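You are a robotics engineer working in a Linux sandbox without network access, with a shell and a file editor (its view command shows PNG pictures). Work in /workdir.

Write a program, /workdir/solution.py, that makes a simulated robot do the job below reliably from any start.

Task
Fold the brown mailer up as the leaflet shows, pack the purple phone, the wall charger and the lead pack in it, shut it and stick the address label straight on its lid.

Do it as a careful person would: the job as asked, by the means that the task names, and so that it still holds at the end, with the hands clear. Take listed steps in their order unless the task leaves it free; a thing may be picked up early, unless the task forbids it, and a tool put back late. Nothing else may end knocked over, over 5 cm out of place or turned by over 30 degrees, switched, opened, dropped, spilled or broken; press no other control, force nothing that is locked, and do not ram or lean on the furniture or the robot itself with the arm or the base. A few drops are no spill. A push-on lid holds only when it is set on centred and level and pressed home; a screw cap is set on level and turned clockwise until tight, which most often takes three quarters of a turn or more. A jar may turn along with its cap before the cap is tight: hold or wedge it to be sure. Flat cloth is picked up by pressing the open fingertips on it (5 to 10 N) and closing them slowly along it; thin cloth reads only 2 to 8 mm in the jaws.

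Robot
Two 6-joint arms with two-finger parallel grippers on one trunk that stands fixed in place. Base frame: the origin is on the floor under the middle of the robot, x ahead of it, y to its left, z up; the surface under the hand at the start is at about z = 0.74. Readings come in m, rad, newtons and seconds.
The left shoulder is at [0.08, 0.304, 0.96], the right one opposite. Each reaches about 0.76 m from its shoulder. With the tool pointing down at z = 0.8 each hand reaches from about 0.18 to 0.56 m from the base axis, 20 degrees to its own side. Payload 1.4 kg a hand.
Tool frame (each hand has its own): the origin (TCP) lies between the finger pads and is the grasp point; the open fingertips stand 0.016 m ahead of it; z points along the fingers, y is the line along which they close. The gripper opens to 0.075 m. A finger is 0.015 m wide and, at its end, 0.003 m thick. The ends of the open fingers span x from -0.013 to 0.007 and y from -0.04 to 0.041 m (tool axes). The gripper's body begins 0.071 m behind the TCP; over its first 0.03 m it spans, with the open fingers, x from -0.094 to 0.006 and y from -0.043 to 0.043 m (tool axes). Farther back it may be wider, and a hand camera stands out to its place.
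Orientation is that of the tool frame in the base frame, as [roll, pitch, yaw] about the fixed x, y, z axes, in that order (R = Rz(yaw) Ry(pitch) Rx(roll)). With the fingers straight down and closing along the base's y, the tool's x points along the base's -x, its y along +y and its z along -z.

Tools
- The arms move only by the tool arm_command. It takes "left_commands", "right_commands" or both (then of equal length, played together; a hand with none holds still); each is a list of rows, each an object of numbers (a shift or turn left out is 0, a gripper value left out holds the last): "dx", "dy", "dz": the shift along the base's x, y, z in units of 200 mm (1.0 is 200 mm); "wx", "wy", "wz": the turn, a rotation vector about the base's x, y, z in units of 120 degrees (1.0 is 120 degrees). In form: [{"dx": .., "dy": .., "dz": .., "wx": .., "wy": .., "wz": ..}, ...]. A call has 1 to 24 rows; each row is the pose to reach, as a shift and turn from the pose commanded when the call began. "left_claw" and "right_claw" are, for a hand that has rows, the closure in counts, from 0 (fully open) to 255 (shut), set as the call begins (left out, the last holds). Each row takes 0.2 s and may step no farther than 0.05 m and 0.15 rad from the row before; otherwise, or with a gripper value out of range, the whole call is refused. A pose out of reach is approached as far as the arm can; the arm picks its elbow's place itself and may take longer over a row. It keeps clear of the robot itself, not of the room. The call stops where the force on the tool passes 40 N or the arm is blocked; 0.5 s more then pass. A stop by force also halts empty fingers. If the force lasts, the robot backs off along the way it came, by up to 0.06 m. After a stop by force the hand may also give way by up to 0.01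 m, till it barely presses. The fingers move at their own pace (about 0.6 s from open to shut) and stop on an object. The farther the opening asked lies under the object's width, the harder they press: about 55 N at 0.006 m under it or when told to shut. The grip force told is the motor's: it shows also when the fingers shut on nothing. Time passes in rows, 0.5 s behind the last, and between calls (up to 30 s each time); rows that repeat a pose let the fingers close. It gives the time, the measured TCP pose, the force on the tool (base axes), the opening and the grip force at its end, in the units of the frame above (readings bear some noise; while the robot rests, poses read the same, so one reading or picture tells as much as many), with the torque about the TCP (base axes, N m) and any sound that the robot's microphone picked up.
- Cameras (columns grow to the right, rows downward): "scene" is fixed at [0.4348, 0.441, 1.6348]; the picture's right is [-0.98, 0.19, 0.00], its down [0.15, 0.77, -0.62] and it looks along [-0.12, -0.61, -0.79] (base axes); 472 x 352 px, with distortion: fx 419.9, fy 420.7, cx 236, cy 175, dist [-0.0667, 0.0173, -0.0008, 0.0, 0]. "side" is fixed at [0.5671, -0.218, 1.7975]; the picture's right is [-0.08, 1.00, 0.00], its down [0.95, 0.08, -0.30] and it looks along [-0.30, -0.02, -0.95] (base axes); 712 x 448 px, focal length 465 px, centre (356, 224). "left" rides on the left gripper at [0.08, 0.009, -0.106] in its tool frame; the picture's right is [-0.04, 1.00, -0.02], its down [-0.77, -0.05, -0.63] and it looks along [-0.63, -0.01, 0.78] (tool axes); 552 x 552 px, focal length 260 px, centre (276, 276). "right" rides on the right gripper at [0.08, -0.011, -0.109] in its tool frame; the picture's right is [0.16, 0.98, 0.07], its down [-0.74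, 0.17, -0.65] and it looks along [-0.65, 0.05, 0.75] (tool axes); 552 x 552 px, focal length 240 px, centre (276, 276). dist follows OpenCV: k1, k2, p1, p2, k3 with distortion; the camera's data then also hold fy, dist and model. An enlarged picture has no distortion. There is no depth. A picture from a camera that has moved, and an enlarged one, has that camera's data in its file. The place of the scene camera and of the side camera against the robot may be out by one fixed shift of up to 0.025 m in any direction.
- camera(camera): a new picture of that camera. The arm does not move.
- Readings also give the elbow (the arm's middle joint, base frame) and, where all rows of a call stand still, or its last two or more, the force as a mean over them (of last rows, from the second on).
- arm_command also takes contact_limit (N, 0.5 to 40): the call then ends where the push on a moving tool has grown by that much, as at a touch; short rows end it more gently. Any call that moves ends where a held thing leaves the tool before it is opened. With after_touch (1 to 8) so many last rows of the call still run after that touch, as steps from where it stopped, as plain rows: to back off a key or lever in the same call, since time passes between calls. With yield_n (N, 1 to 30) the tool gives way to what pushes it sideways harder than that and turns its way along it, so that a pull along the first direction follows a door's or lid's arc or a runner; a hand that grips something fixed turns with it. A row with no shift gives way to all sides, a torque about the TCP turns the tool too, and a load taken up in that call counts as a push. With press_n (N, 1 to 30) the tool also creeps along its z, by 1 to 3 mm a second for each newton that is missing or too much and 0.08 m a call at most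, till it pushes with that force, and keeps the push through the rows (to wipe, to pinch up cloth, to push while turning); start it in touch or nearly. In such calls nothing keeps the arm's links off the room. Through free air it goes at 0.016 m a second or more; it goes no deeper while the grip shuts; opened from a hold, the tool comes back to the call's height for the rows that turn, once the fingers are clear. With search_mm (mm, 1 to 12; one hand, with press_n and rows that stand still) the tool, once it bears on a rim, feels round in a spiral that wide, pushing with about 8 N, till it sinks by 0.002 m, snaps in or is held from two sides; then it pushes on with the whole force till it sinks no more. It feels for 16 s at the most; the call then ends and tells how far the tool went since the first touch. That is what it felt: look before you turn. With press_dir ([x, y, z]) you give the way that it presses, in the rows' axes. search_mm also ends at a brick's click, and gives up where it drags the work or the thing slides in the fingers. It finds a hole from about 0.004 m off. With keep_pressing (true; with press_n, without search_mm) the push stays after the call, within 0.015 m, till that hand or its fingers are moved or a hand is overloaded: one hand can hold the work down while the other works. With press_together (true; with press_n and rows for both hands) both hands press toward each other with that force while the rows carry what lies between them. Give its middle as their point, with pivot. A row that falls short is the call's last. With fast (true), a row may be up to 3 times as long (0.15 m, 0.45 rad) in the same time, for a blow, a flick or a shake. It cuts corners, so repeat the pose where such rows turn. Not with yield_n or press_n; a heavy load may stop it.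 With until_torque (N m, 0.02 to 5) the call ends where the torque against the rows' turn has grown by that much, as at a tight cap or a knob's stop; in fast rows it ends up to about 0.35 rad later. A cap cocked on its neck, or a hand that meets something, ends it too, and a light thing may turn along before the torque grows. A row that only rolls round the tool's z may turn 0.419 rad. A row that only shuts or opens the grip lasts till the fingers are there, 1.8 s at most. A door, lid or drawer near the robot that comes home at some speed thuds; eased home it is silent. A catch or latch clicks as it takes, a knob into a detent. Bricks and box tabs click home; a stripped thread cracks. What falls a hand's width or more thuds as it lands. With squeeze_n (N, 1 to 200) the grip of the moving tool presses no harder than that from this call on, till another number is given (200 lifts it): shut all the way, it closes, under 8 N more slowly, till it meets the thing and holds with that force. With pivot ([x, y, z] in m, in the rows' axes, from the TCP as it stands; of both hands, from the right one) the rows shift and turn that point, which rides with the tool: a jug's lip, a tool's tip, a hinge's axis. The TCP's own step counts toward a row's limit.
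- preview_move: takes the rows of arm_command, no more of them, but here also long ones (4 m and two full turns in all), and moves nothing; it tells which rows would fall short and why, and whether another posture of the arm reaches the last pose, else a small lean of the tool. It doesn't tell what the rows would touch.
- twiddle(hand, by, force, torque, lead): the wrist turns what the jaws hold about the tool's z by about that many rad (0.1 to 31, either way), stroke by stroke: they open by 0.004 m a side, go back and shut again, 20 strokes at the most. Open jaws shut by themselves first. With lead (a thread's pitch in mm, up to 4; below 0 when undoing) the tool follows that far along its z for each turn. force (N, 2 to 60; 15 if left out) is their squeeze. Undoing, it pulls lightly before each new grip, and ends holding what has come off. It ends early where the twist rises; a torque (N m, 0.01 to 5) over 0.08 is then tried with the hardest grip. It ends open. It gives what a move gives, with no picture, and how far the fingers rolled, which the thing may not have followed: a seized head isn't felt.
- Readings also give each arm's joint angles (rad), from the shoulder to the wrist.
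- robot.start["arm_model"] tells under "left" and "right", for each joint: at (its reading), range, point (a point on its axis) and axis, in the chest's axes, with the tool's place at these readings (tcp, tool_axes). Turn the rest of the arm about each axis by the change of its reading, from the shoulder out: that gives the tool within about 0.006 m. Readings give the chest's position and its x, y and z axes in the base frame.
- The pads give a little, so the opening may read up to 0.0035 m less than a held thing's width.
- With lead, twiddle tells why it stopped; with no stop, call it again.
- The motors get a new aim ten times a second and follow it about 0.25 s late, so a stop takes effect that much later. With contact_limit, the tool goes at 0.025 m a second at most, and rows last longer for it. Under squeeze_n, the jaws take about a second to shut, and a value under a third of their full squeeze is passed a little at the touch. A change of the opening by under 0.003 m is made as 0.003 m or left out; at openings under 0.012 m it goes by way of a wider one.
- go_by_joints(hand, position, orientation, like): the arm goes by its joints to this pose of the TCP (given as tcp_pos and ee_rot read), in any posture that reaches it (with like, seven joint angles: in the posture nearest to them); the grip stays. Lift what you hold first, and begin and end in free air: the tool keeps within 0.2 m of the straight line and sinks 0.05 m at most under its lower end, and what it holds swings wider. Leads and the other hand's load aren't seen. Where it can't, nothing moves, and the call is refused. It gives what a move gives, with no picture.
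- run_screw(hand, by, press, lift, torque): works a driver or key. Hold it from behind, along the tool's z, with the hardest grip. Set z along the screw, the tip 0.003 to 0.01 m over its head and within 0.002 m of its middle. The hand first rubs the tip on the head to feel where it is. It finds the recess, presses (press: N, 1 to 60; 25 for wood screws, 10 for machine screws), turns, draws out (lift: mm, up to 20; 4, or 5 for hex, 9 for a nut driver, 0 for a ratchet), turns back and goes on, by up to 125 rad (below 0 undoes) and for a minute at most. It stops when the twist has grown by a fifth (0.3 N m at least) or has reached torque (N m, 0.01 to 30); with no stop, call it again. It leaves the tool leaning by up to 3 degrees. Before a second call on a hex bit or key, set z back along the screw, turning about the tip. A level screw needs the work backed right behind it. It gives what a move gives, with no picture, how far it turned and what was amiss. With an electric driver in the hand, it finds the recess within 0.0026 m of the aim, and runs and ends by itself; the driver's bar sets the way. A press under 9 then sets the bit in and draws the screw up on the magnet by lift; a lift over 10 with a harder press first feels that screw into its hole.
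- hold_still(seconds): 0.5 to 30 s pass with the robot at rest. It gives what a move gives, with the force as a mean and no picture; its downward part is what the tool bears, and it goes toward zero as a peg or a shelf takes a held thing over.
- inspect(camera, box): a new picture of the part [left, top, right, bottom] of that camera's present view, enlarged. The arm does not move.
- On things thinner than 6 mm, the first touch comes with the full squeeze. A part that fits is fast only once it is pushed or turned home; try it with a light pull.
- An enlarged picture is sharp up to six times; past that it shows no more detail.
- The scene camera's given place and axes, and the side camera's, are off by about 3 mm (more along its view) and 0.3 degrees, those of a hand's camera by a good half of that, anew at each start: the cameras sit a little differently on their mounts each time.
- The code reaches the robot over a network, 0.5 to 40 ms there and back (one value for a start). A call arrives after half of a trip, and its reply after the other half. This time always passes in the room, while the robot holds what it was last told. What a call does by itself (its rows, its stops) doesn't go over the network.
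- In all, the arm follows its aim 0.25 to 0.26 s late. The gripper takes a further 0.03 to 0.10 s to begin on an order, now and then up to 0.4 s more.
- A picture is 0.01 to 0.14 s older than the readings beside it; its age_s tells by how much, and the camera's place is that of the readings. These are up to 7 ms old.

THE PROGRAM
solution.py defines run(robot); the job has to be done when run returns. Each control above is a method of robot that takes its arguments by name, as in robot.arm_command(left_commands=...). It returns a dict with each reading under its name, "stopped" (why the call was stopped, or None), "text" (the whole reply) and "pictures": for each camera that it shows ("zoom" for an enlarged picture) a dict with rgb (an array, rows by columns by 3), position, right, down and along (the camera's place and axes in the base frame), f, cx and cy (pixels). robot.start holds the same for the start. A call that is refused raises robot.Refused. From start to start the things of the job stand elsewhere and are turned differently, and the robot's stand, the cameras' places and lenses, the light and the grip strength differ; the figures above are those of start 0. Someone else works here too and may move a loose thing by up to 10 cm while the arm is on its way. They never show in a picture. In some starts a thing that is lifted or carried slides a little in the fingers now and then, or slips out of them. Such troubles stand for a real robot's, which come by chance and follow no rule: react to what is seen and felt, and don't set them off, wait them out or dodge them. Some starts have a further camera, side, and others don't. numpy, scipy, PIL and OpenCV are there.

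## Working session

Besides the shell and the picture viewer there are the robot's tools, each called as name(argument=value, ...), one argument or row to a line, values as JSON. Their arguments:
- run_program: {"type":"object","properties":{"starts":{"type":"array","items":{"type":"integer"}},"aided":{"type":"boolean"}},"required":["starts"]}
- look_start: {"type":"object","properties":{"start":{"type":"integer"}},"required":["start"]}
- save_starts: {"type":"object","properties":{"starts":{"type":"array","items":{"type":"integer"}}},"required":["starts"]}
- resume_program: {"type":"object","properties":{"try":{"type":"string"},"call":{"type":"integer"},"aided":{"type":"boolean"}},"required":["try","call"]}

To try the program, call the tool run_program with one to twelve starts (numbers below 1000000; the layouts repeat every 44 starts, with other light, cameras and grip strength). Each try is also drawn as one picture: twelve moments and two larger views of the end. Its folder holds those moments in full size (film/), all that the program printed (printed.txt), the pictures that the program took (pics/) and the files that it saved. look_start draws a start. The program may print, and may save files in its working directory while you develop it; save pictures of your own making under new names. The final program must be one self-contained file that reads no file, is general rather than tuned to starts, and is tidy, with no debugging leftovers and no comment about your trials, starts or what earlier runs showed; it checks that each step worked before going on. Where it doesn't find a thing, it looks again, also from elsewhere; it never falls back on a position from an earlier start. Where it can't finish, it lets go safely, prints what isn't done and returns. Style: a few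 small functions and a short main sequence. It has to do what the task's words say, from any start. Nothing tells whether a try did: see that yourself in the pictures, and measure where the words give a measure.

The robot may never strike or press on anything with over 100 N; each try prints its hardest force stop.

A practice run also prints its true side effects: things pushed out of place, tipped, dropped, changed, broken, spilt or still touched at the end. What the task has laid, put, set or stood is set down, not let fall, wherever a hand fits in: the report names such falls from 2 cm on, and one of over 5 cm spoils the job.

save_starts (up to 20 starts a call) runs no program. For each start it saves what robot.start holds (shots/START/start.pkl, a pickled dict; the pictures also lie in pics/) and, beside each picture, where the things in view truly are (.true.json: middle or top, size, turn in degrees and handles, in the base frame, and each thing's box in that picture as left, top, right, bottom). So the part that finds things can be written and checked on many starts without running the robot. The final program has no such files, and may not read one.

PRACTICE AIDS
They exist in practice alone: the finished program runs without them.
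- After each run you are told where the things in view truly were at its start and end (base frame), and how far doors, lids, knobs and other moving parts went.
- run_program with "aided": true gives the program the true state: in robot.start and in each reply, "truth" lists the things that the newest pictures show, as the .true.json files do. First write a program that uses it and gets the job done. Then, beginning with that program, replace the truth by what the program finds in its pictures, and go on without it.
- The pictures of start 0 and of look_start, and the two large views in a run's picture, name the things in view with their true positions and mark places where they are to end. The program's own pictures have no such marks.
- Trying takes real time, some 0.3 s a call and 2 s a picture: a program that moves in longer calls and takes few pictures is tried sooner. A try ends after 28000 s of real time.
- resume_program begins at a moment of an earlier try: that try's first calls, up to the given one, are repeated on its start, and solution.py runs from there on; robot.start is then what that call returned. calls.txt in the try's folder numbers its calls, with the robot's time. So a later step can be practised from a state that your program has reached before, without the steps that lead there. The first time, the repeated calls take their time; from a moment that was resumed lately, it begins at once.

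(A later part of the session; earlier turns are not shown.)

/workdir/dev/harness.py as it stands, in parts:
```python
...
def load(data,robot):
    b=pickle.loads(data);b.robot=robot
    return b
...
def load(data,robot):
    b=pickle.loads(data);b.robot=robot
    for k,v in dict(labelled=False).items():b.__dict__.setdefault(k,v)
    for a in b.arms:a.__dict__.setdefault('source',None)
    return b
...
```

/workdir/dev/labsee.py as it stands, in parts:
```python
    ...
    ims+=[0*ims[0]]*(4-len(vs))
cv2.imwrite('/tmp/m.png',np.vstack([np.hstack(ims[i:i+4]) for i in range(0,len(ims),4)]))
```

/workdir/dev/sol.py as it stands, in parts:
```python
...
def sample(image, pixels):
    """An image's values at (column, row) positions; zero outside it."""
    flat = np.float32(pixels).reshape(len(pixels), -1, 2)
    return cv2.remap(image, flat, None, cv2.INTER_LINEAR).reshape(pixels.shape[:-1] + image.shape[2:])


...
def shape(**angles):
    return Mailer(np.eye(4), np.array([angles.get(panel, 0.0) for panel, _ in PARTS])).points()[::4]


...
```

```bash
cd /workdir; cmp dev/sol.py solution.py && echo same; ls runs/133_start709/film; cat > dev/ends.py <<'E'
import cv2,numpy as np,glob,sys,json
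ims=[]
for d in sorted(glob.glob(f'/workdir/runs/{sys.argv[1]}_*')):
    fs=sorted(glob.glob(d+'/pics/*zoom.png'),key=lambda f:int(f.split('/')[-1].split('_')[0]))
    fixed=[json.load(open(f))['position'] for f in glob.glob(d+'/pics/000_s*.json')]
    fs=[f for f in fs[-12:] if json.load(open(f[:-3]+'json'))['position'] in fixed][-2:]
    for f in fs:
        im=cv2.imread(f);h,w=im.shape[:2];s=220/max(h,w);im=cv2.resize(im,None,fx=s,fy=s,interpolation=cv2.INTER_AREA)
        c=np.zeros((220,220,3),np.uint8);c[:im.shape[0],:im.shape[1]]=im;cv2.putText(c,d.split('start')[-1],(3,18),0,.6,(0,255,255),2);ims.append(c)
ims+=[0*ims[0]]*(-len(ims)%6)
cv2.imwrite('/tmp/m.png',np.vstack([np.hstack(ims[i:i+6]) for i in range(0,len(ims),6)]))
E
./py dev/ends.py 133; ls runs/133_*/pics/000_side.png | wc -l
```

```text
same
00_0s.png
01_41s.png
02_77s.png
03_133s.png
04_192s.png
05_242s.png
06_337s.png
07_423s.png
08_596s.png
09_839s.png
10_932s.png
11_1068s.png
12
```

View /tmp/m.png

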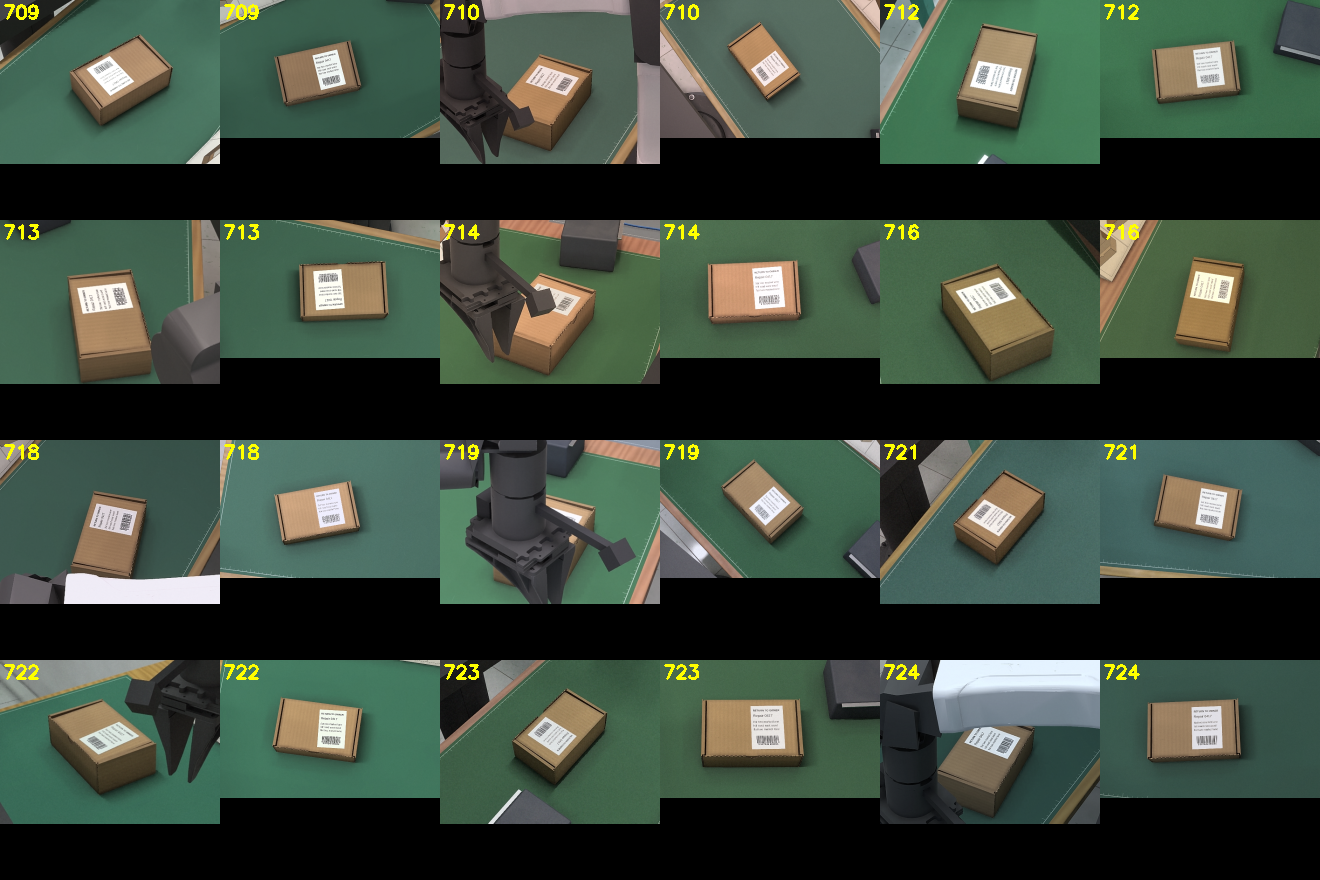

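View /workdir/runs/133_start722/film.png

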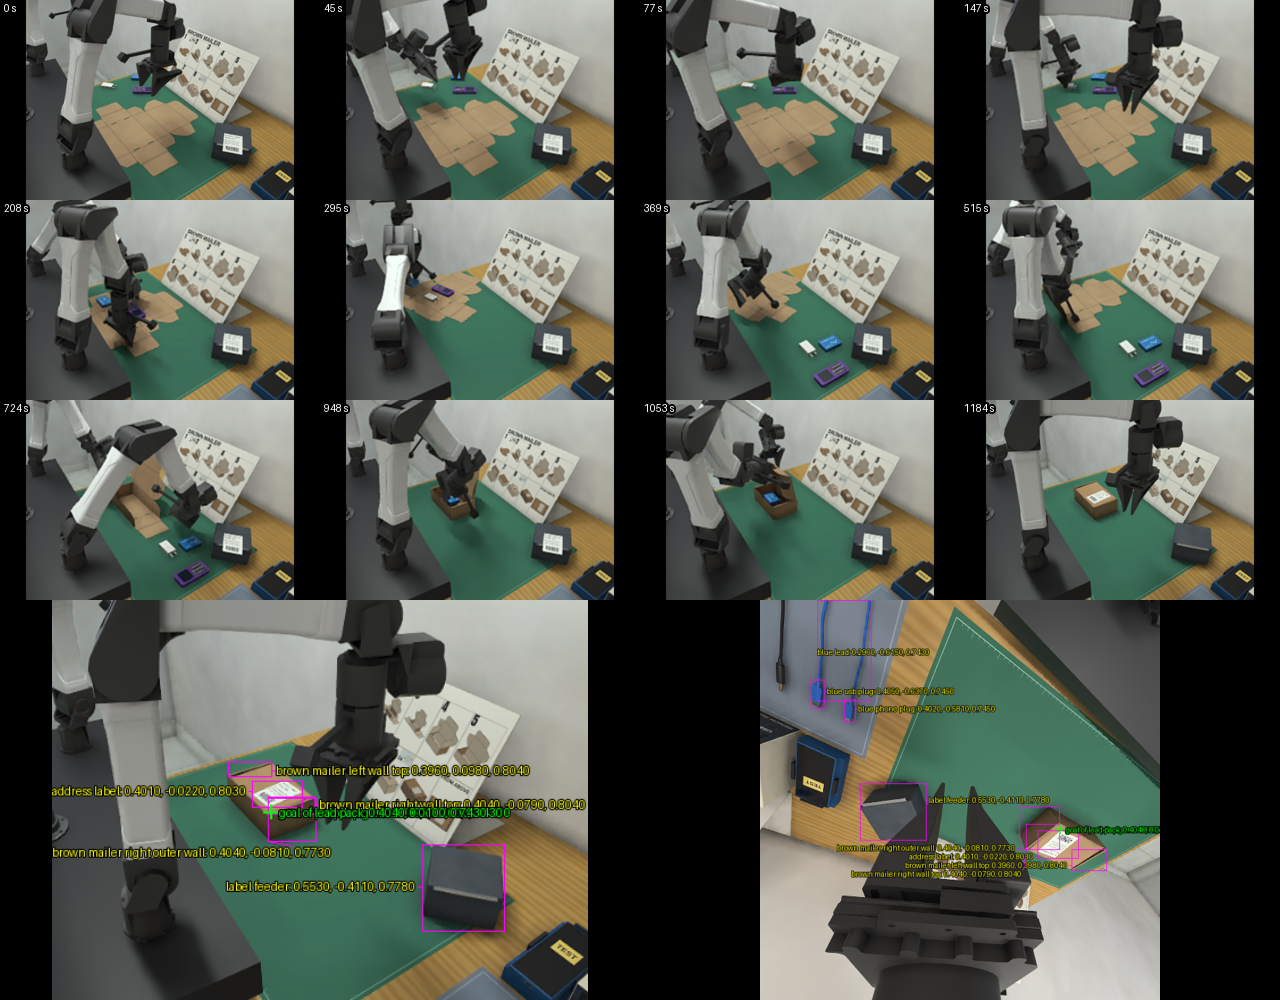

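```bash
cd /workdir && cp solution.py old/solution_133.py && ./do JOBS
```

```text
(no output)
```

run_program(
  starts=[2090,2091,2092,2093,2096,2097,2099,2104,2105,2109,2110],
  aided=true,
)

```text
start 2090: the program ran to its end; ended at 1071 s after 675 calls; force stops 0; side effects: none; picture: runs/134_start2090/film.png
truly, at the start (base frame, m): brown mailer middle [0.385, 0.024, 0.747], turned -105.0 degrees; purple phone middle [0.669, 0.196, 0.753], turned -150.0 degrees; brown mailer inside top [0.389, 0.023, 0.748], turned -105.0 degrees; wall charger middle [0.442, 0.306, 0.754], turned -124.0 degrees; lead pack middle [0.569, 0.192, 0.754], turned 22.0 degrees; address label middle [0.599, -0.267, 0.821], turned -59.0 degrees; brown mailer left front ear middle [0.333, 0.156, 0.747], turned to -0.0 degrees (shut 90.0, open 0.0); brown mailer left inner wall middle [0.435, 0.205, 0.747], turned to 0.0 degrees (shut 90.0, open 0.0); brown mailer left wall top middle [0.427, 0.174, 0.747], turned to 0.0 degrees (shut 90.0, open 0.0); brown mailer left outer wall middle [0.418, 0.141, 0.747], turned to -0.0 degrees (shut 90.0, open 0.0); brown mailer right front ear middle [0.273, -0.063, 0.747], turned to -0.0 degrees (shut 90.0, open 0.0); brown mailer right outer wall middle [0.353, -0.094, 0.747], turned to -0.0 degrees (shut 90.0, open 0.0); brown mailer right wall top middle [0.344, -0.126, 0.747], turned to 0.0 degrees (shut 90.0, open 0.0); brown mailer right inner wall middle [0.336, -0.158, 0.747], turned to 0.0 degrees (shut 90.0, open 0.0); brown mailer front wall middle [0.302, 0.047, 0.747], turned to 0.0 degrees (shut 90.0, open 0.0); brown mailer left back ear middle [0.498, 0.11, 0.747], turned to 0.0 degrees (shut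 90.0, open 0.0)
truly, at the end (base frame, m): brown mailer middle [0.4, 0.006, 0.747], turned -89.0 degrees; purple phone middle [0.376, 0.006, 0.755], turned 179.0 degrees; brown mailer inside top [0.404, 0.006, 0.748], turned -89.0 degrees; wall charger middle [0.376, 0.016, 0.771], turned 89.0 degrees; lead pack middle [0.377, 0.007, 0.787], turned -90.0 degrees; address label middle [0.401, -0.022, 0.808], turned -89.0 degrees; blue lead middle [0.372, -0.493, 0.748]; blue phone plug middle [0.481, -0.469, 0.75], turned -92.0 degrees; blue usb plug middle [0.479, -0.525, 0.75], turned -92.0 degrees; black lead middle [0.367, -0.607, 0.748]; black banana plug middle [0.479, -0.583, 0.751], turned -92.0 degrees; brown mailer right wall top middle [0.402, -0.083, 0.809], turned to 87.3 degrees (shut 90.0, open 0.0); brown mailer left wall top middle [0.399, 0.094, 0.809], turned to 87.6 degrees (shut 90.0, open 0.0); black banana plug middle [0.477, -0.639, 0.751], turned -92.0 degrees; brown mailer right front ear middle [0.37, -0.084, 0.777], turned to 89.5 degrees (shut 90.0, open 0.0); brown mailer left front ear middle [0.367, 0.094, 0.777], turned to 89.5 degrees (shut 90.0, open 0.0)
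truly, parts that move: brown mailer left front ear turns from 90 (shut) to 0 (open) degrees: -0 at the start, -13.4 to 152.2 on the way, 89.5 at the end; brown mailer left inner wall turns from 90 (shut) to 0 (open) degrees: 0 at the start, -0.1 to 95.5 on the way, 91.8 at the end; brown mailer left wall top turns from 90 (shut) to 0 (open) degrees: 0 at the start, 0 to 102.8 on the way, 87.6 at the end; brown mailer left outer wall turns from 90 (shut) to 0 (open) degrees: -0 at the start, -0.2 to 90.4 on the way, 89.6 at the end; brown mailer right front ear turns from 90 (shut) to 0 (open) degrees: -0 at the start, -13.4 to 151.7 on the way, 89.5 at the end; brown mailer right outer wall turns from 90 (shut) to 0 (open) degrees: -0 at the start, -0 to 90.4 on the way, 89.6 at the end; brown mailer right wall top turns from 90 (shut) to 0 (open) degrees: 0 at the start, 0 to 104.1 on the way, 87.3 at the end; brown mailer right inner wall turns from 90 (shut) to 0 (open) degrees: 0 at the start, -0.1 to 100.3 on the way, 92.7 at the end

start 2091: the program ran to its end; ended at 1204 s after 747 calls; force stops 0; side effects: none; picture: runs/134_start2091/film.png
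truly, at the start (base frame, m): brown mailer middle [0.327, -0.131, 0.748], turned -88.0 degrees; purple phone middle [0.372, 0.162, 0.754], turned -18.0 degrees; brown mailer inside top [0.331, -0.131, 0.749], turned -88.0 degrees; wall charger middle [0.68, 0.096, 0.755], turned -150.0 degrees; lead pack middle [0.486, 0.151, 0.755], turned 0.0 degrees; address label middle [0.463, -0.464, 0.822], turned -122.0 degrees; brown mailer front wall middle [0.241, -0.134, 0.748], turned to 0.0 degrees (shut 90.0, open 0.0); brown mailer right front ear middle [0.245, -0.247, 0.748], turned to -0.0 degrees (shut 90.0, open 0.0); brown mailer right outer wall middle [0.331, -0.253, 0.748], turned to -0.0 degrees (shut 90.0, open 0.0); brown mailer right wall top middle [0.332, -0.287, 0.748], turned to 0.0 degrees (shut 90.0, open 0.0); brown mailer back wall middle [0.414, -0.129, 0.748], turned to -0.0 degrees (shut 90.0, open 0.0); brown mailer right back ear middle [0.416, -0.242, 0.748], turned to 0.0 degrees (shut 90.0, open 0.0); brown mailer right inner wall middle [0.333, -0.319, 0.748], turned to 0.0 degrees (shut 90.0, open 0.0); brown mailer left front ear middle [0.238, -0.021, 0.748], turned to -0.0 degrees (shut 90.0, open 0.0); brown mailer left outer wall middle [0.323, -0.009, 0.748], turned to -0.0 degrees (shut 90.0, open 0.0); brown mailer left back ear middle [0.409, -0.016, 0.748], turned to 0.0 degrees (shut 90.0, open 0.0)
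truly, at the end (base frame, m): brown mailer middle [0.422, 0.01, 0.748], turned -86.0 degrees; purple phone middle [0.398, 0.004, 0.756], turned 6.0 degrees; brown mailer inside top [0.426, 0.01, 0.749], turned -86.0 degrees; wall charger middle [0.403, -0.004, 0.772], turned -84.0 degrees; lead pack middle [0.405, 0.008, 0.788], turned -84.0 degrees; address label middle [0.425, -0.021, 0.809], turned -87.0 degrees; label feeder middle [0.497, -0.485, 0.784], turned -122.0 degrees; blue phone plug middle [0.362, -0.629, 0.751], turned -103.0 degrees; blue lead middle [0.25, -0.631, 0.749]; brown mailer left wall top middle [0.416, 0.098, 0.81], turned to 87.0 degrees (shut 90.0, open 0.0); blue usb plug middle [0.349, -0.684, 0.751], turned -103.0 degrees; brown mailer right wall top middle [0.428, -0.079, 0.81], turned to 88.3 degrees (shut 90.0, open 0.0); brown mailer left front ear middle [0.384, 0.096, 0.777], turned to 89.5 degrees (shut 90.0, open 0.0); brown mailer left outer wall middle [0.416, 0.1, 0.779], turned to 89.6 degrees (shut 90.0, open 0.0); brown mailer right front ear middle [0.396, -0.081, 0.777], turned to 89.5 degrees (shut 90.0, open 0.0); brown mailer left inner wall middle [0.416, 0.095, 0.779], turned to 92.5 degrees (shut 90.0, open 0.0)
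truly, parts that move: brown mailer front wall turns from 90 (shut) to 0 (open) degrees: 0 at the start, 0 to 150.5 on the way, 89.2 at the end; brown mailer right front ear turns from 90 (shut) to 0 (open) degrees: -0 at the start, -22.2 to 153.6 on the way, 89.5 at the end; brown mailer right outer wall turns from 90 (shut) to 0 (open) degrees: -0 at the start, -0 to 90.4 on the way, 89.6 at the end; brown mailer right wall top turns from 90 (shut) to 0 (open) degrees: 0 at the start, -0.2 to 103.2 on the way, 88.3 at the end; brown mailer back wall turns from 90 (shut) to 0 (open) degrees: -0 at the start, -2.2 to 148.1 on the way, 91.2 at the end; brown mailer right back ear turns from 90 (shut) to 0 (open) degrees: 0 at the start, -5.4 to 149.1 on the way, 89.5 at the end; brown mailer right inner wall turns from 90 (shut) to 0 (open) degrees: 0 at the start, 0 to 108.9 on the way, 91 at the end; brown mailer left front ear turns from 90 (shut) to 0 (open) degrees: -0 at the start, -22.2 to 152.3 on the way, 89.5 at the end

start 2092: the program ran to its end; ended at 1086 s after 686 calls; force stops 1, the hardest at 44 N; side effects: none; picture: runs/134_start2092/film.png
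truly, at the start (base frame, m): brown mailer middle [0.355, -0.114, 0.736], turned -104.0 degrees; purple phone middle [0.303, 0.224, 0.742], turned 108.0 degrees; brown mailer inside top [0.359, -0.115, 0.737], turned -104.0 degrees; wall charger middle [0.525, 0.205, 0.743], turned 35.0 degrees; lead pack middle [0.521, 0.119, 0.743], turned -163.0 degrees; address label middle [0.376, -0.429, 0.81], turned -112.0 degrees; brown mailer right outer wall middle [0.326, -0.233, 0.736], turned to -0.0 degrees (shut 90.0, open 0.0); brown mailer back wall middle [0.44, -0.135, 0.736], turned to -0.0 degrees (shut 90.0, open 0.0); brown mailer right back ear middle [0.411, -0.244, 0.736], turned to 0.0 degrees (shut 90.0, open 0.0); brown mailer right wall top middle [0.319, -0.265, 0.736], turned to 0.0 degrees (shut 90.0, open 0.0); brown mailer front wall middle [0.271, -0.094, 0.736], turned to 0.0 degrees (shut 90.0, open 0.0); brown mailer right front ear middle [0.246, -0.204, 0.736], turned to -0.0 degrees (shut 90.0, open 0.0); brown mailer right inner wall middle [0.311, -0.297, 0.736], turned to 0.0 degrees (shut 90.0, open 0.0); brown mailer lid middle [0.523, -0.155, 0.736], turned to -0.0 degrees (shut 90.0, open 0.0); brown mailer right lid wing middle [0.499, -0.259, 0.736], turned to 0.0 degrees (shut 90.0, open 0.0); brown mailer left outer wall middle [0.385, 0.004, 0.736], turned to -0.0 degrees (shut 90.0, open 0.0)
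truly, at the end (base frame, m): brown mailer middle [0.399, 0.005, 0.736], turned -90.0 degrees; purple phone middle [0.379, 0.002, 0.744], turned 0.0 degrees; brown mailer inside top [0.403, 0.005, 0.737], turned -90.0 degrees; wall charger middle [0.382, 0.001, 0.76], turned -89.0 degrees; lead pack middle [0.382, 0.018, 0.776], turned 88.0 degrees; address label middle [0.397, -0.024, 0.797], turned -87.0 degrees; label feeder middle [0.414, -0.445, 0.772], turned -112.0 degrees; blue lead middle [0.37, -0.596, 0.737]; blue phone plug middle [0.476, -0.564, 0.739], turned -88.0 degrees; brown mailer right wall top middle [0.4, -0.084, 0.798], turned to 88.4 degrees (shut 90.0, open 0.0); brown mailer left wall top middle [0.399, 0.093, 0.798], turned to 87.1 degrees (shut 90.0, open 0.0); blue usb plug middle [0.478, -0.62, 0.739], turned -88.0 degrees; brown mailer right front ear middle [0.368, -0.084, 0.766], turned to 89.5 degrees (shut 90.0, open 0.0); brown mailer left front ear middle [0.367, 0.093, 0.766], turned to 89.5 degrees (shut 90.0, open 0.0); brown mailer right outer wall middle [0.4, -0.086, 0.767], turned to 89.6 degrees (shut 90.0, open 0.0); brown mailer left outer wall middle [0.399, 0.096, 0.767], turned to 89.6 degrees (shut 90.0, open 0.0)
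truly, parts that move: brown mailer right outer wall turns from 90 (shut) to 0 (open) degrees: -0 at the start, -0.1 to 90.4 on the way, 89.6 at the end; brown mailer back wall turns from 90 (shut) to 0 (open) degrees: -0 at the start, -2 to 148.2 on the way, 91.1 at the end; brown mailer right back ear turns from 90 (shut) to 0 (open) degrees: 0 at the start, -5.8 to 152.2 on the way, 89.5 at the end; brown mailer right wall top turns from 90 (shut) to 0 (open) degrees: 0 at the start, 0 to 103.3 on the way, 88.4 at the end; brown mailer front wall turns from 90 (shut) to 0 (open) degrees: 0 at the start, 0 to 150.1 on the way, 89.3 at the end; brown mailer right front ear turns from 90 (shut) to 0 (open) degrees: -0 at the start, -20.4 to 153 on the way, 89.5 at the end; brown mailer right inner wall turns from 90 (shut) to 0 (open) degrees: 0 at the start, 0 to 108.6 on the way, 90.9 at the end; brown mailer lid turns from 90 (shut) to 0 (open) degrees: -0 at the start, -30.2 to 91.3 on the way, 91 at the end

start 2093: the program ran to its end; ended at 1238 s after 770 calls; force stops 1, the hardest at 42 N; side effects: none; picture: runs/134_start2093/film.png
truly, at the start (base frame, m): brown mailer middle [0.416, 0.07, 0.737], turned 99.0 degrees; purple phone middle [0.259, 0.31, 0.744], turned 102.0 degrees; brown mailer inside top [0.412, 0.069, 0.738], turned 99.0 degrees; wall charger middle [0.274, 0.222, 0.744], turned -39.0 degrees; lead pack middle [0.522, 0.292, 0.744], turned 155.0 degrees; address label middle [0.4, -0.265, 0.811], turned -104.0 degrees; blue phone plug middle [0.421, -0.49, 0.74], turned -88.0 degrees; brown mailer right inner wall middle [0.387, 0.256, 0.737], turned to 0.0 degrees (shut 90.0, open 0.0); brown mailer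 right back ear middle [0.314, 0.168, 0.737], turned to 0.0 degrees (shut 90.0, open 0.0); brown mailer right wall top middle [0.392, 0.223, 0.737], turned to 0.0 degrees (shut 90.0, open 0.0); blue lead middle [0.315, -0.522, 0.738]; blue usb plug middle [0.424, -0.546, 0.741], turned -88.0 degrees; brown mailer right outer wall middle [0.397, 0.19, 0.737], turned to -0.0 degrees (shut 90.0, open 0.0); brown mailer right lid wing middle [0.228, 0.147, 0.737], turned to 0.0 degrees (shut 90.0, open 0.0); label feeder middle [0.439, -0.275, 0.774], turned -104.0 degrees; black banana plug middle [0.428, -0.604, 0.742], turned -88.0 degrees
truly, at the end (base frame, m): brown mailer middle [0.388, 0.019, 0.737], turned -91.0 degrees; purple phone middle [0.376, 0.026, 0.746], turned -4.0 degrees; brown mailer inside top [0.392, 0.019, 0.738], turned -91.0 degrees; wall charger middle [0.379, 0.034, 0.761], turned 87.0 degrees; lead pack middle [0.378, 0.028, 0.777], turned 86.0 degrees; address label middle [0.384, -0.01, 0.798], turned -89.0 degrees; blue lead middle [0.315, -0.522, 0.738]; label feeder middle [0.439, -0.275, 0.774], turned -104.0 degrees; blue phone plug middle [0.421, -0.49, 0.74], turned -88.0 degrees; blue usb plug middle [0.424, -0.546, 0.741], turned -88.0 degrees; black lead middle [0.317, -0.636, 0.738]; black banana plug middle [0.428, -0.604, 0.742], turned -88.0 degrees; brown mailer left wall top middle [0.389, 0.107, 0.799], turned to 88.5 degrees (shut 90.0, open 0.0); brown mailer left front ear middle [0.358, 0.108, 0.767], turned to 89.5 degrees (shut 90.0, open 0.0); brown mailer left outer wall middle [0.389, 0.11, 0.768], turned to 89.6 degrees (shut 90.0, open 0.0); brown mailer left inner wall middle [0.389, 0.104, 0.769], turned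 to 90.9 degrees (shut 90.0, open 0.0)
truly, parts that move: brown mailer right inner wall turns from 90 (shut) to 0 (open) degrees: 0 at the start, -0.1 to 106.5 on the way, 89.7 at the end; brown mailer right back ear turns from 90 (shut) to 0 (open) degrees: 0 at the start, -4.6 to 149.7 on the way, 89.5 at the end; brown mailer right wall top turns from 90 (shut) to 0 (open) degrees: 0 at the start, -0.1 to 103.7 on the way, 89.7 at the end; brown mailer right outer wall turns from 90 (shut) to 0 (open) degrees: -0 at the start, -0 to 90.4 on the way, 89.6 at the end; brown mailer right lid wing turns from 90 (shut) to 0 (open) degrees: 0 at the start, -1.2 to 166.6 on the way, 93.1 at the end; brown mailer left lid wing turns from 90 (shut) to 0 (open) degrees: 0 at the start, 0 to 166.4 on the way, 93.3 at the end; brown mailer back wall turns from 90 (shut) to 0 (open) degrees: -0 at the start, -2.2 to 147.6 on the way, 91.2 at the end; brown mailer left back ear turns from 90 (shut) to 0 (open) degrees: 0 at the start, -26.9 to 145.6 on the way, 89.5 at the end

start 2096: the program ran to its end; ended at 1068 s after 659 calls; force stops 0; side effects: none; picture: runs/134_start2096/film.png
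truly, at the start (base frame, m): brown mailer middle [0.398, -0.09, 0.749], turned -102.0 degrees; purple phone middle [0.427, 0.166, 0.756], turned -95.0 degrees; brown mailer inside top [0.401, -0.091, 0.75], turned -102.0 degrees; wall charger middle [0.632, -0.057, 0.758], turned -125.0 degrees; lead pack middle [0.578, 0.115, 0.756], turned 8.0 degrees; address label middle [0.556, -0.518, 0.823], turned -89.0 degrees; brown mailer right front ear middle [0.291, -0.184, 0.749], turned to -0.0 degrees (shut 90.0, open 0.0); brown mailer front wall middle [0.313, -0.073, 0.749], turned to 0.0 degrees (shut 90.0, open 0.0); brown mailer right outer wall middle [0.373, -0.209, 0.749], turned to -0.0 degrees (shut 90.0, open 0.0); brown mailer right wall top middle [0.366, -0.242, 0.749], turned to -0.0 degrees (shut 90.0, open 0.0); brown mailer right inner wall middle [0.36, -0.274, 0.749], turned to -0.0 degrees (shut 90.0, open 0.0); brown mailer right back ear middle [0.458, -0.218, 0.749], turned to -0.0 degrees (shut 90.0, open 0.0); brown mailer back wall middle [0.483, -0.108, 0.749], turned to -0.0 degrees (shut 90.0, open 0.0); brown mailer left front ear middle [0.337, 0.038, 0.749], turned to -0.0 degrees (shut 90.0, open 0.0); brown mailer left outer wall middle [0.422, 0.03, 0.749], turned to 0.0 degrees (shut 90.0, open 0.0); brown mailer left wall top middle [0.429, 0.062, 0.749], turned to -0.0 degrees (shut 90.0, open 0.0)
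truly, at the end (base frame, m): brown mailer middle [0.387, 0.004, 0.749], turned -88.0 degrees; purple phone middle [0.38, 0.001, 0.758], turned 180.0 degrees; brown mailer inside top [0.391, 0.005, 0.75], turned -88.0 degrees; wall charger middle [0.383, -0.005, 0.773], turned -90.0 degrees; lead pack middle [0.383, 0.003, 0.789], turned -90.0 degrees; address label middle [0.388, -0.025, 0.81], turned -89.0 degrees; blue lead middle [0.281, -0.638, 0.75]; blue phone plug middle [0.392, -0.633, 0.752], turned -102.0 degrees; brown mailer right wall top middle [0.389, -0.084, 0.811], turned to 87.1 degrees (shut 90.0, open 0.0); brown mailer left wall top middle [0.384, 0.093, 0.811], turned to 89.3 degrees (shut 90.0, open 0.0); brown mailer right front ear middle [0.358, -0.085, 0.779], turned to 89.5 degrees (shut 90.0, open 0.0); brown mailer left front ear middle [0.353, 0.092, 0.779], turned to 89.5 degrees (shut 90.0, open 0.0); brown mailer right outer wall middle [0.389, -0.087, 0.78], turned to 89.6 degrees (shut 90.0, open 0.0); brown mailer left outer wall middle [0.384, 0.095, 0.78], turned to 89.6 degrees (shut 90.0, open 0.0); label feeder middle [0.597, -0.517, 0.786], turned -89.0 degrees; blue usb plug middle [0.381, -0.687, 0.753], turned -102.0 degrees
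truly, parts that move: brown mailer right front ear turns from 90 (shut) to 0 (open) degrees: -0 at the start, -16.1 to 153 on the way, 89.5 at the end; brown mailer front wall turns from 90 (shut) to 0 (open) degrees: 0 at the start, 0 to 148.3 on the way, 89.2 at the end; brown mailer right outer wall turns from 90 (shut) to 0 (open) degrees: -0 at the start, -0 to 90.4 on the way, 89.6 at the end; brown mailer right wall top turns from 90 (shut) to 0 (open) degrees: -0 at the start, -0 to 102.9 on the way, 87.1 at the end; brown mailer right inner wall turns from 90 (shut) to 0 (open) degrees: -0 at the start, -0 to 104.8 on the way, 92.8 at the end; brown mailer right back ear turns from 90 (shut) to 0 (open) degrees: -0 at the start, -5.8 to 151.2 on the way, 89.5 at the end; brown mailer back wall turns from 90 (shut) to 0 (open) degrees: -0 at the start, -1.6 to 148.3 on the way, 91.2 at the end; brown mailer left front ear turns from 90 (shut) to 0 (open) degrees: -0 at the start, -16.1 to 150.2 on the way, 89.5 at the end

start 2097: the program ran to its end; ended at 1262 s after 893 calls; force stops 0; side effects: none; picture: runs/134_start2097/film.png
truly, at the start (base frame, m): brown mailer middle [0.406, -0.023, 0.736], turned -71.0 degrees; purple phone middle [0.64, 0.074, 0.744], turned 92.0 degrees; brown mailer inside top [0.41, -0.022, 0.737], turned -71.0 degrees; wall charger middle [0.532, 0.124, 0.744], turned -97.0 degrees; lead pack middle [0.465, 0.206, 0.742], turned 163.0 degrees; address label middle [0.493, -0.39, 0.81], turned -111.0 degrees; brown mailer front wall middle [0.324, -0.052, 0.736], turned to 0.0 degrees (shut 90.0, open 0.0); brown mailer right front ear middle [0.363, -0.158, 0.736], turned to -0.0 degrees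 (shut 90.0, open 0.0); brown mailer right outer wall middle [0.446, -0.138, 0.736], turned to -0.0 degrees (shut 90.0, open 0.0); brown mailer right wall top middle [0.457, -0.17, 0.736], turned to -0.0 degrees (shut 90.0, open 0.0); brown mailer left front ear middle [0.288, 0.055, 0.735], turned to -0.0 degrees (shut 90.0, open 0.0); brown mailer right inner wall middle [0.468, -0.201, 0.736], turned to -0.0 degrees (shut 90.0, open 0.0); brown mailer left outer wall middle [0.366, 0.092, 0.735], turned to 0.0 degrees (shut 90.0, open 0.0); brown mailer back wall middle [0.488, 0.005, 0.735], turned to -0.0 degrees (shut 90.0, open 0.0); brown mailer right back ear middle [0.524, -0.102, 0.735], turned to 0.0 degrees (shut 90.0, open 0.0); brown mailer left wall top middle [0.355, 0.123, 0.735], turned to -0.0 degrees (shut 90.0, open 0.0)
truly, at the end (base frame, m): brown mailer middle [0.395, -0.001, 0.735], turned -90.0 degrees; purple phone middle [0.401, 0.022, 0.744], turned -1.0 degrees; brown mailer inside top [0.399, -0.001, 0.736], turned -90.0 degrees; wall charger middle [0.385, -0.014, 0.759], turned -90.0 degrees; lead pack middle [0.384, -0.005, 0.775], turned -90.0 degrees; address label middle [0.493, -0.39, 0.81], turned -111.0 degrees; brown mailer right wall top middle [0.395, -0.09, 0.798], turned to 87.3 degrees (shut 90.0, open 0.0); brown mailer left wall top middle [0.396, 0.088, 0.798], turned to 88.5 degrees (shut 90.0, open 0.0); brown mailer right lid wing middle [0.391, -0.083, 0.783], turned to 91.9 degrees (shut 90.0, open 0.0); brown mailer right front ear middle [0.363, -0.089, 0.765], turned to 89.5 degrees (shut 90.0, open 0.0); brown mailer left lid wing middle [0.393, 0.079, 0.783], turned to 95.9 degrees (shut 90.0, open 0.0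); brown mailer left front ear middle [0.365, 0.088, 0.765], turned to 89.5 degrees (shut 90.0, open 0.0); brown mailer right outer wall middle [0.395, -0.092, 0.767], turned to 89.6 degrees (shut 90.0, open 0.0); brown mailer right inner wall middle [0.395, -0.087, 0.767], turned to 92.6 degrees (shut 90.0, open 0.0); brown mailer left outer wall middle [0.396, 0.09, 0.767], turned to 89.6 degrees (shut 90.0, open 0.0); brown mailer left inner wall middle [0.396, 0.085, 0.767], turned to 90.8 degrees (shut 90.0, open 0.0)
truly, parts that move: brown mailer front wall turns from 90 (shut) to 0 (open) degrees: 0 at the start, 0 to 149.2 on the way, 89.4 at the end; brown mailer right front ear turns from 90 (shut) to 0 (open) degrees: -0 at the start, -18.3 to 154.5 on the way, 89.5 at the end; brown mailer right outer wall turns from 90 (shut) to 0 (open) degrees: -0 at the start, -0 to 90.4 on the way, 89.6 at the end; brown mailer right wall top turns from 90 (shut) to 0 (open) degrees: -0 at the start, -0.1 to 104.1 on the way, 87.3 at the end; brown mailer left front ear turns from 90 (shut) to 0 (open) degrees: -0 at the start, -18.3 to 153.1 on the way, 89.5 at the end; brown mailer right inner wall turns from 90 (shut) to 0 (open) degrees: -0 at the start, -0.1 to 106 on the way, 92.6 at the end; brown mailer left outer wall turns from 90 (shut) to 0 (open) degrees: 0 at the start, -1.1 to 90.4 on the way, 89.6 at the end; brown mailer back wall turns from 90 (shut) to 0 (open) degrees: -0 at the start, -1.2 to 147.3 on the way, 90.3 at the end

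start 2099: the program ran to its end; ended at 1234 s after 773 calls; force stops 0; side effects: none; picture: runs/134_start2099/film.png
truly, at the start (base frame, m): brown mailer middle [0.271, -0.042, 0.736], turned -93.0 degrees; purple phone middle [0.556, 0.194, 0.742], turned 32.0 degrees; brown mailer inside top [0.275, -0.042, 0.737], turned -93.0 degrees; wall charger middle [0.422, 0.211, 0.743], turned -121.0 degrees; lead pack middle [0.537, 0.104, 0.743], turned 144.0 degrees; address label middle [0.359, -0.382, 0.81], turned -125.0 degrees; brown mailer right back ear middle [0.351, -0.159, 0.736], turned to 0.0 degrees (shut 90.0, open 0.0); brown mailer right outer wall middle [0.265, -0.164, 0.736], turned to -0.0 degrees (shut 90.0, open 0.0); brown mailer right wall top middle [0.263, -0.197, 0.736], turned to 0.0 degrees (shut 90.0, open 0.0); brown mailer right lid wing middle [0.44, -0.157, 0.736], turned to 0.0 degrees (shut 90.0, open 0.0); brown mailer right inner wall middle [0.262, -0.23, 0.736], turned to 0.0 degrees (shut 90.0, open 0.0); brown mailer back wall middle [0.358, -0.046, 0.736], turned to -0.0 degrees (shut 90.0, open 0.0); brown mailer lid middle [0.444, -0.051, 0.736], turned to -0.0 degrees (shut 90.0, open 0.0); brown mailer right front ear middle [0.18, -0.151, 0.736], turned to -0.0 degrees (shut 90.0, open 0.0); label feeder middle [0.393, -0.405, 0.772], turned -125.0 degrees; brown mailer tuck flap middle [0.527, -0.055, 0.736], turned to -0.0 degrees (shut 90.0, open 0.0)
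truly, at the end (base frame, m): brown mailer middle [0.411, 0.02, 0.736], turned -86.0 degrees; purple phone middle [0.4, 0.017, 0.744], turned -177.0 degrees; brown mailer inside top [0.415, 0.02, 0.737], turned -86.0 degrees; wall charger middle [0.401, 0.024, 0.76], turned 93.0 degrees; lead pack middle [0.402, 0.02, 0.776], turned 92.0 degrees; address label middle [0.412, -0.009, 0.797], turned -87.0 degrees; label feeder middle [0.393, -0.405, 0.772], turned -125.0 degrees; blue phone plug middle [0.33, -0.535, 0.739], turned -96.0 degrees; blue lead middle [0.22, -0.551, 0.737]; blue usb plug middle [0.324, -0.591, 0.739], turned -96.0 degrees; black banana plug middle [0.32, -0.649, 0.74], turned -96.0 degrees; brown mailer left wall top middle [0.406, 0.108, 0.798], turned to 87.1 degrees (shut 90.0, open 0.0); brown mailer left front ear middle [0.374, 0.106, 0.765], turned to 89.5 degrees (shut 90.0, open 0.0); brown mailer left outer wall middle [0.406, 0.11, 0.767], turned to 89.6 degrees (shut 90.0, open 0.0); black lead middle [0.206, -0.664, 0.737]; brown mailer left inner wall middle [0.406, 0.105, 0.767], turned to 92.4 degrees (shut 90.0, open 0.0)
truly, parts that move: brown mailer right back ear turns from 90 (shut) to 0 (open) degrees: 0 at the start, -4.6 to 148.9 on the way, 89.5 at the end; brown mailer right outer wall turns from 90 (shut) to 0 (open) degrees: -0 at the start, -0 to 90.4 on the way, 89.6 at the end; brown mailer right wall top turns from 90 (shut) to 0 (open) degrees: 0 at the start, -0.2 to 103.9 on the way, 87.1 at the end; brown mailer right lid wing turns from 90 (shut) to 0 (open) degrees: 0 at the start, -0.6 to 165.4 on the way, 92.7 at the end; brown mailer right inner wall turns from 90 (shut) to 0 (open) degrees: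 0 at the start, -0.3 to 104.3 on the way, 92.7 at the end; brown mailer back wall turns from 90 (shut) to 0 (open) degrees: -0 at the start, -2.9 to 147.6 on the way, 91.2 at the end; brown mailer lid turns from 90 (shut) to 0 (open) degrees: -0 at the start, -30.8 to 91.2 on the way, 90.9 at the end; brown mailer right front ear turns from 90 (shut) to 0 (open) degrees: -0 at the start, -14.3 to 152.8 on the way, 89.5 at the end

start 2104: the program ran to its end; ended at 1155 s after 723 calls; force stops 0; side effects: none; picture: runs/134_start2104/film.png
truly, at the start (base frame, m): brown mailer middle [0.339, 0.063, 0.744], turned -93.0 degrees; purple phone middle [0.337, 0.286, 0.752], turned 51.0 degrees; brown mailer inside top [0.343, 0.063, 0.745], turned -93.0 degrees; wall charger middle [0.552, 0.179, 0.753], turned -111.0 degrees; lead pack middle [0.536, 0.271, 0.751], turned -167.0 degrees; address label middle [0.505, -0.342, 0.818], turned -60.0 degrees; brown mailer right front ear middle [0.249, -0.046, 0.744], turned to -0.0 degrees (shut 90.0, open 0.0); brown mailer left inner wall middle [0.348, 0.251, 0.744], turned to -0.0 degrees (shut 90.0, open 0.0); brown mailer left wall top middle [0.346, 0.218, 0.744], turned to -0.0 degrees (shut 90.0, open 0.0); brown mailer left outer wall middle [0.345, 0.185, 0.744], turned to 0.0 degrees (shut 90.0, open 0.0); brown mailer right outer wall middle [0.334, -0.059, 0.744], turned to -0.0 degrees (shut 90.0, open 0.0); brown mailer left front ear middle [0.259, 0.18, 0.744], turned to -0.0 degrees (shut 90.0, open 0.0); brown mailer right wall top middle [0.332, -0.092, 0.744], turned to -0.0 degrees (shut 90.0, open 0.0); brown mailer front wall middle [0.253, 0.067, 0.744], turned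 to 0.0 degrees (shut 90.0, open 0.0); brown mailer right inner wall middle [0.331, -0.125, 0.744], turned to -0.0 degrees (shut 90.0, open 0.0); brown mailer left back ear middle [0.43, 0.172, 0.744], turned to 0.0 degrees (shut 90.0, open 0.0)
truly, at the end (base frame, m): brown mailer middle [0.388, -0.013, 0.744], turned -88.0 degrees; purple phone middle [0.374, -0.014, 0.753], turned 6.0 degrees; brown mailer inside top [0.392, -0.013, 0.745], turned -88.0 degrees; wall charger middle [0.378, -0.028, 0.768], turned -85.0 degrees; lead pack middle [0.376, -0.012, 0.784], turned 95.0 degrees; address label middle [0.389, -0.039, 0.805], turned -90.0 degrees; blue lead middle [0.348, -0.508, 0.745]; blue phone plug middle [0.455, -0.478, 0.747], turned -89.0 degrees; blue usb plug middle [0.456, -0.534, 0.748], turned -89.0 degrees; black lead middle [0.349, -0.623, 0.745]; label feeder middle [0.54, -0.322, 0.781], turned -60.0 degrees; black banana plug middle [0.459, -0.592, 0.749], turned -89.0 degrees; brown mailer right wall top middle [0.391, -0.102, 0.806], turned to 88.4 degrees (shut 90.0, open 0.0); brown mailer left wall top middle [0.384, 0.075, 0.806], turned to 85.8 degrees (shut 90.0, open 0.0); brown mailer right front ear middle [0.359, -0.103, 0.774], turned to 89.5 degrees (shut 90.0, open 0.0); black banana plug middle [0.461, -0.648, 0.749], turned -89.0 degrees
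truly, parts that move: brown mailer right front ear turns from 90 (shut) to 0 (open) degrees: -0 at the start, -25.3 to 152.9 on the way, 89.5 at the end; brown mailer left inner wall turns from 90 (shut) to 0 (open) degrees: -0 at the start, -0 to 99.7 on the way, 93.5 at the end; brown mailer left wall top turns from 90 (shut) to 0 (open) degrees: -0 at the start, -0 to 103.7 on the way, 85.8 at the end; brown mailer left outer wall turns from 90 (shut) to 0 (open) degrees: 0 at the start, -0.3 to 90.4 on the way, 89.6 at the end; brown mailer right outer wall turns from 90 (shut) to 0 (open) degrees: -0 at the start, -0 to 90.4 on the way, 89.6 at the end; brown mailer left front ear turns from 90 (shut) to 0 (open) degrees: -0 at the start, -25.3 to 153.4 on the way, 89.5 at the end; brown mailer right wall top turns from 90 (shut) to 0 (open) degrees: -0 at the start, -0 to 103.3 on the way, 88.4 at the end; brown mailer front wall turns from 90 (shut) to 0 (open) degrees: 0 at the start, 0 to 151.9 on the way, 89.2 at the end

start 2105: the program ran to its end; ended at 991 s after 637 calls; force stops 0; side effects: none; picture: runs/134_start2105/film.png
truly, at the start (base frame, m): brown mailer middle [0.421, 0.079, 0.737], turned -91.0 degrees; purple phone middle [0.384, 0.26, 0.746], turned 135.0 degrees; brown mailer inside top [0.425, 0.079, 0.738], turned -91.0 degrees; wall charger middle [0.563, 0.22, 0.745], turned 109.0 degrees; lead pack middle [0.622, 0.122, 0.746], turned -2.0 degrees; address label middle [0.566, -0.338, 0.811], turned -122.0 degrees; brown mailer right front ear middle [0.334, -0.033, 0.737], turned to -0.0 degrees (shut 90.0, open 0.0); brown mailer left front ear middle [0.337, 0.194, 0.737], turned to -0.0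 degrees (shut 90.0, open 0.0); brown mailer front wall middle [0.334, 0.08, 0.737], turned to 0.0 degrees (shut 90.0, open 0.0); brown mailer left outer wall middle [0.422, 0.201, 0.737], turned to -0.0 degrees (shut 90.0, open 0.0); brown mailer right wall top middle [0.419, -0.076, 0.737], turned to -0.0 degrees (shut 90.0, open 0.0); brown mailer right inner wall middle [0.418, -0.109, 0.737], turned to -0.0 degrees (shut 90.0, open 0.0); brown mailer right outer wall middle [0.419, -0.043, 0.737], turned to -0.0 degrees (shut 90.0, open 0.0); brown mailer left wall top middle [0.423, 0.235, 0.737], turned to 0.0 degrees (shut 90.0, open 0.0); brown mailer left inner wall middle [0.423, 0.267, 0.737], turned to 0.0 degrees (shut 90.0, open 0.0); brown mailer left back ear middle [0.508, 0.191, 0.737], turned to 0.0 degrees (shut 90.0, open 0.0)
truly, at the end (base frame, m): brown mailer middle [0.4, 0.003, 0.737], turned -91.0 degrees; purple phone middle [0.39, -0.003, 0.746], turned -179.0 degrees; brown mailer inside top [0.404, 0.003, 0.738], turned -91.0 degrees; wall charger middle [0.391, -0.003, 0.761], turned -91.0 degrees; lead pack middle [0.391, 0.005, 0.777], turned -90.0 degrees; address label middle [0.4, -0.024, 0.798], turned -91.0 degrees; blue lead middle [0.335, -0.52, 0.738]; blue phone plug middle [0.446, -0.507, 0.74], turned -98.0 degrees; blue usb plug middle [0.438, -0.563, 0.741], turned -98.0 degrees; black lead middle [0.318, -0.633, 0.738]; black banana plug middle [0.433, -0.62, 0.742], turned -98.0 degrees; label feeder middle [0.601, -0.359, 0.774], turned -122.0 degrees; brown mailer left wall top middle [0.402, 0.092, 0.799], turned to 87.0 degrees (shut 90.0, open 0.0); brown mailer right wall top middle [0.399, -0.085, 0.799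], turned to 87.3 degrees (shut 90.0, open 0.0); brown mailer left front ear middle [0.37, 0.093, 0.767], turned to 89.5 degrees (shut 90.0, open 0.0); brown mailer left outer wall middle [0.402, 0.095, 0.768], turned to 89.6 degrees (shut 90.0, open 0.0)
truly, parts that move: brown mailer right front ear turns from 90 (shut) to 0 (open) degrees: -0 at the start, -17.8 to 154.5 on the way, 89.5 at the end; brown mailer left front ear turns from 90 (shut) to 0 (open) degrees: -0 at the start, -17.8 to 151 on the way, 89.5 at the end; brown mailer front wall turns from 90 (shut) to 0 (open) degrees: 0 at the start, 0 to 148.9 on the way, 89.2 at the end; brown mailer left outer wall turns from 90 (shut) to 0 (open) degrees: -0 at the start, -1.2 to 90.4 on the way, 89.6 at the end; brown mailer right wall top turns from 90 (shut) to 0 (open) degrees: -0 at the start, -0 to 104 on the way, 87.3 at the end; brown mailer right inner wall turns from 90 (shut) to 0 (open) degrees: -0 at the start, -0 to 105.5 on the way, 92.6 at the end; brown mailer right outer wall turns from 90 (shut) to 0 (open) degrees: -0 at the start, -0 to 90.4 on the way, 89.6 at the end; brown mailer left wall top turns from 90 (shut) to 0 (open) degrees: 0 at the start, 0 to 103.4 on the way, 87 at the end

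start 2109: the program ran to its end; ended at 1029 s after 646 calls; force stops 0; side effects: none; picture: runs/134_start2109/film.png
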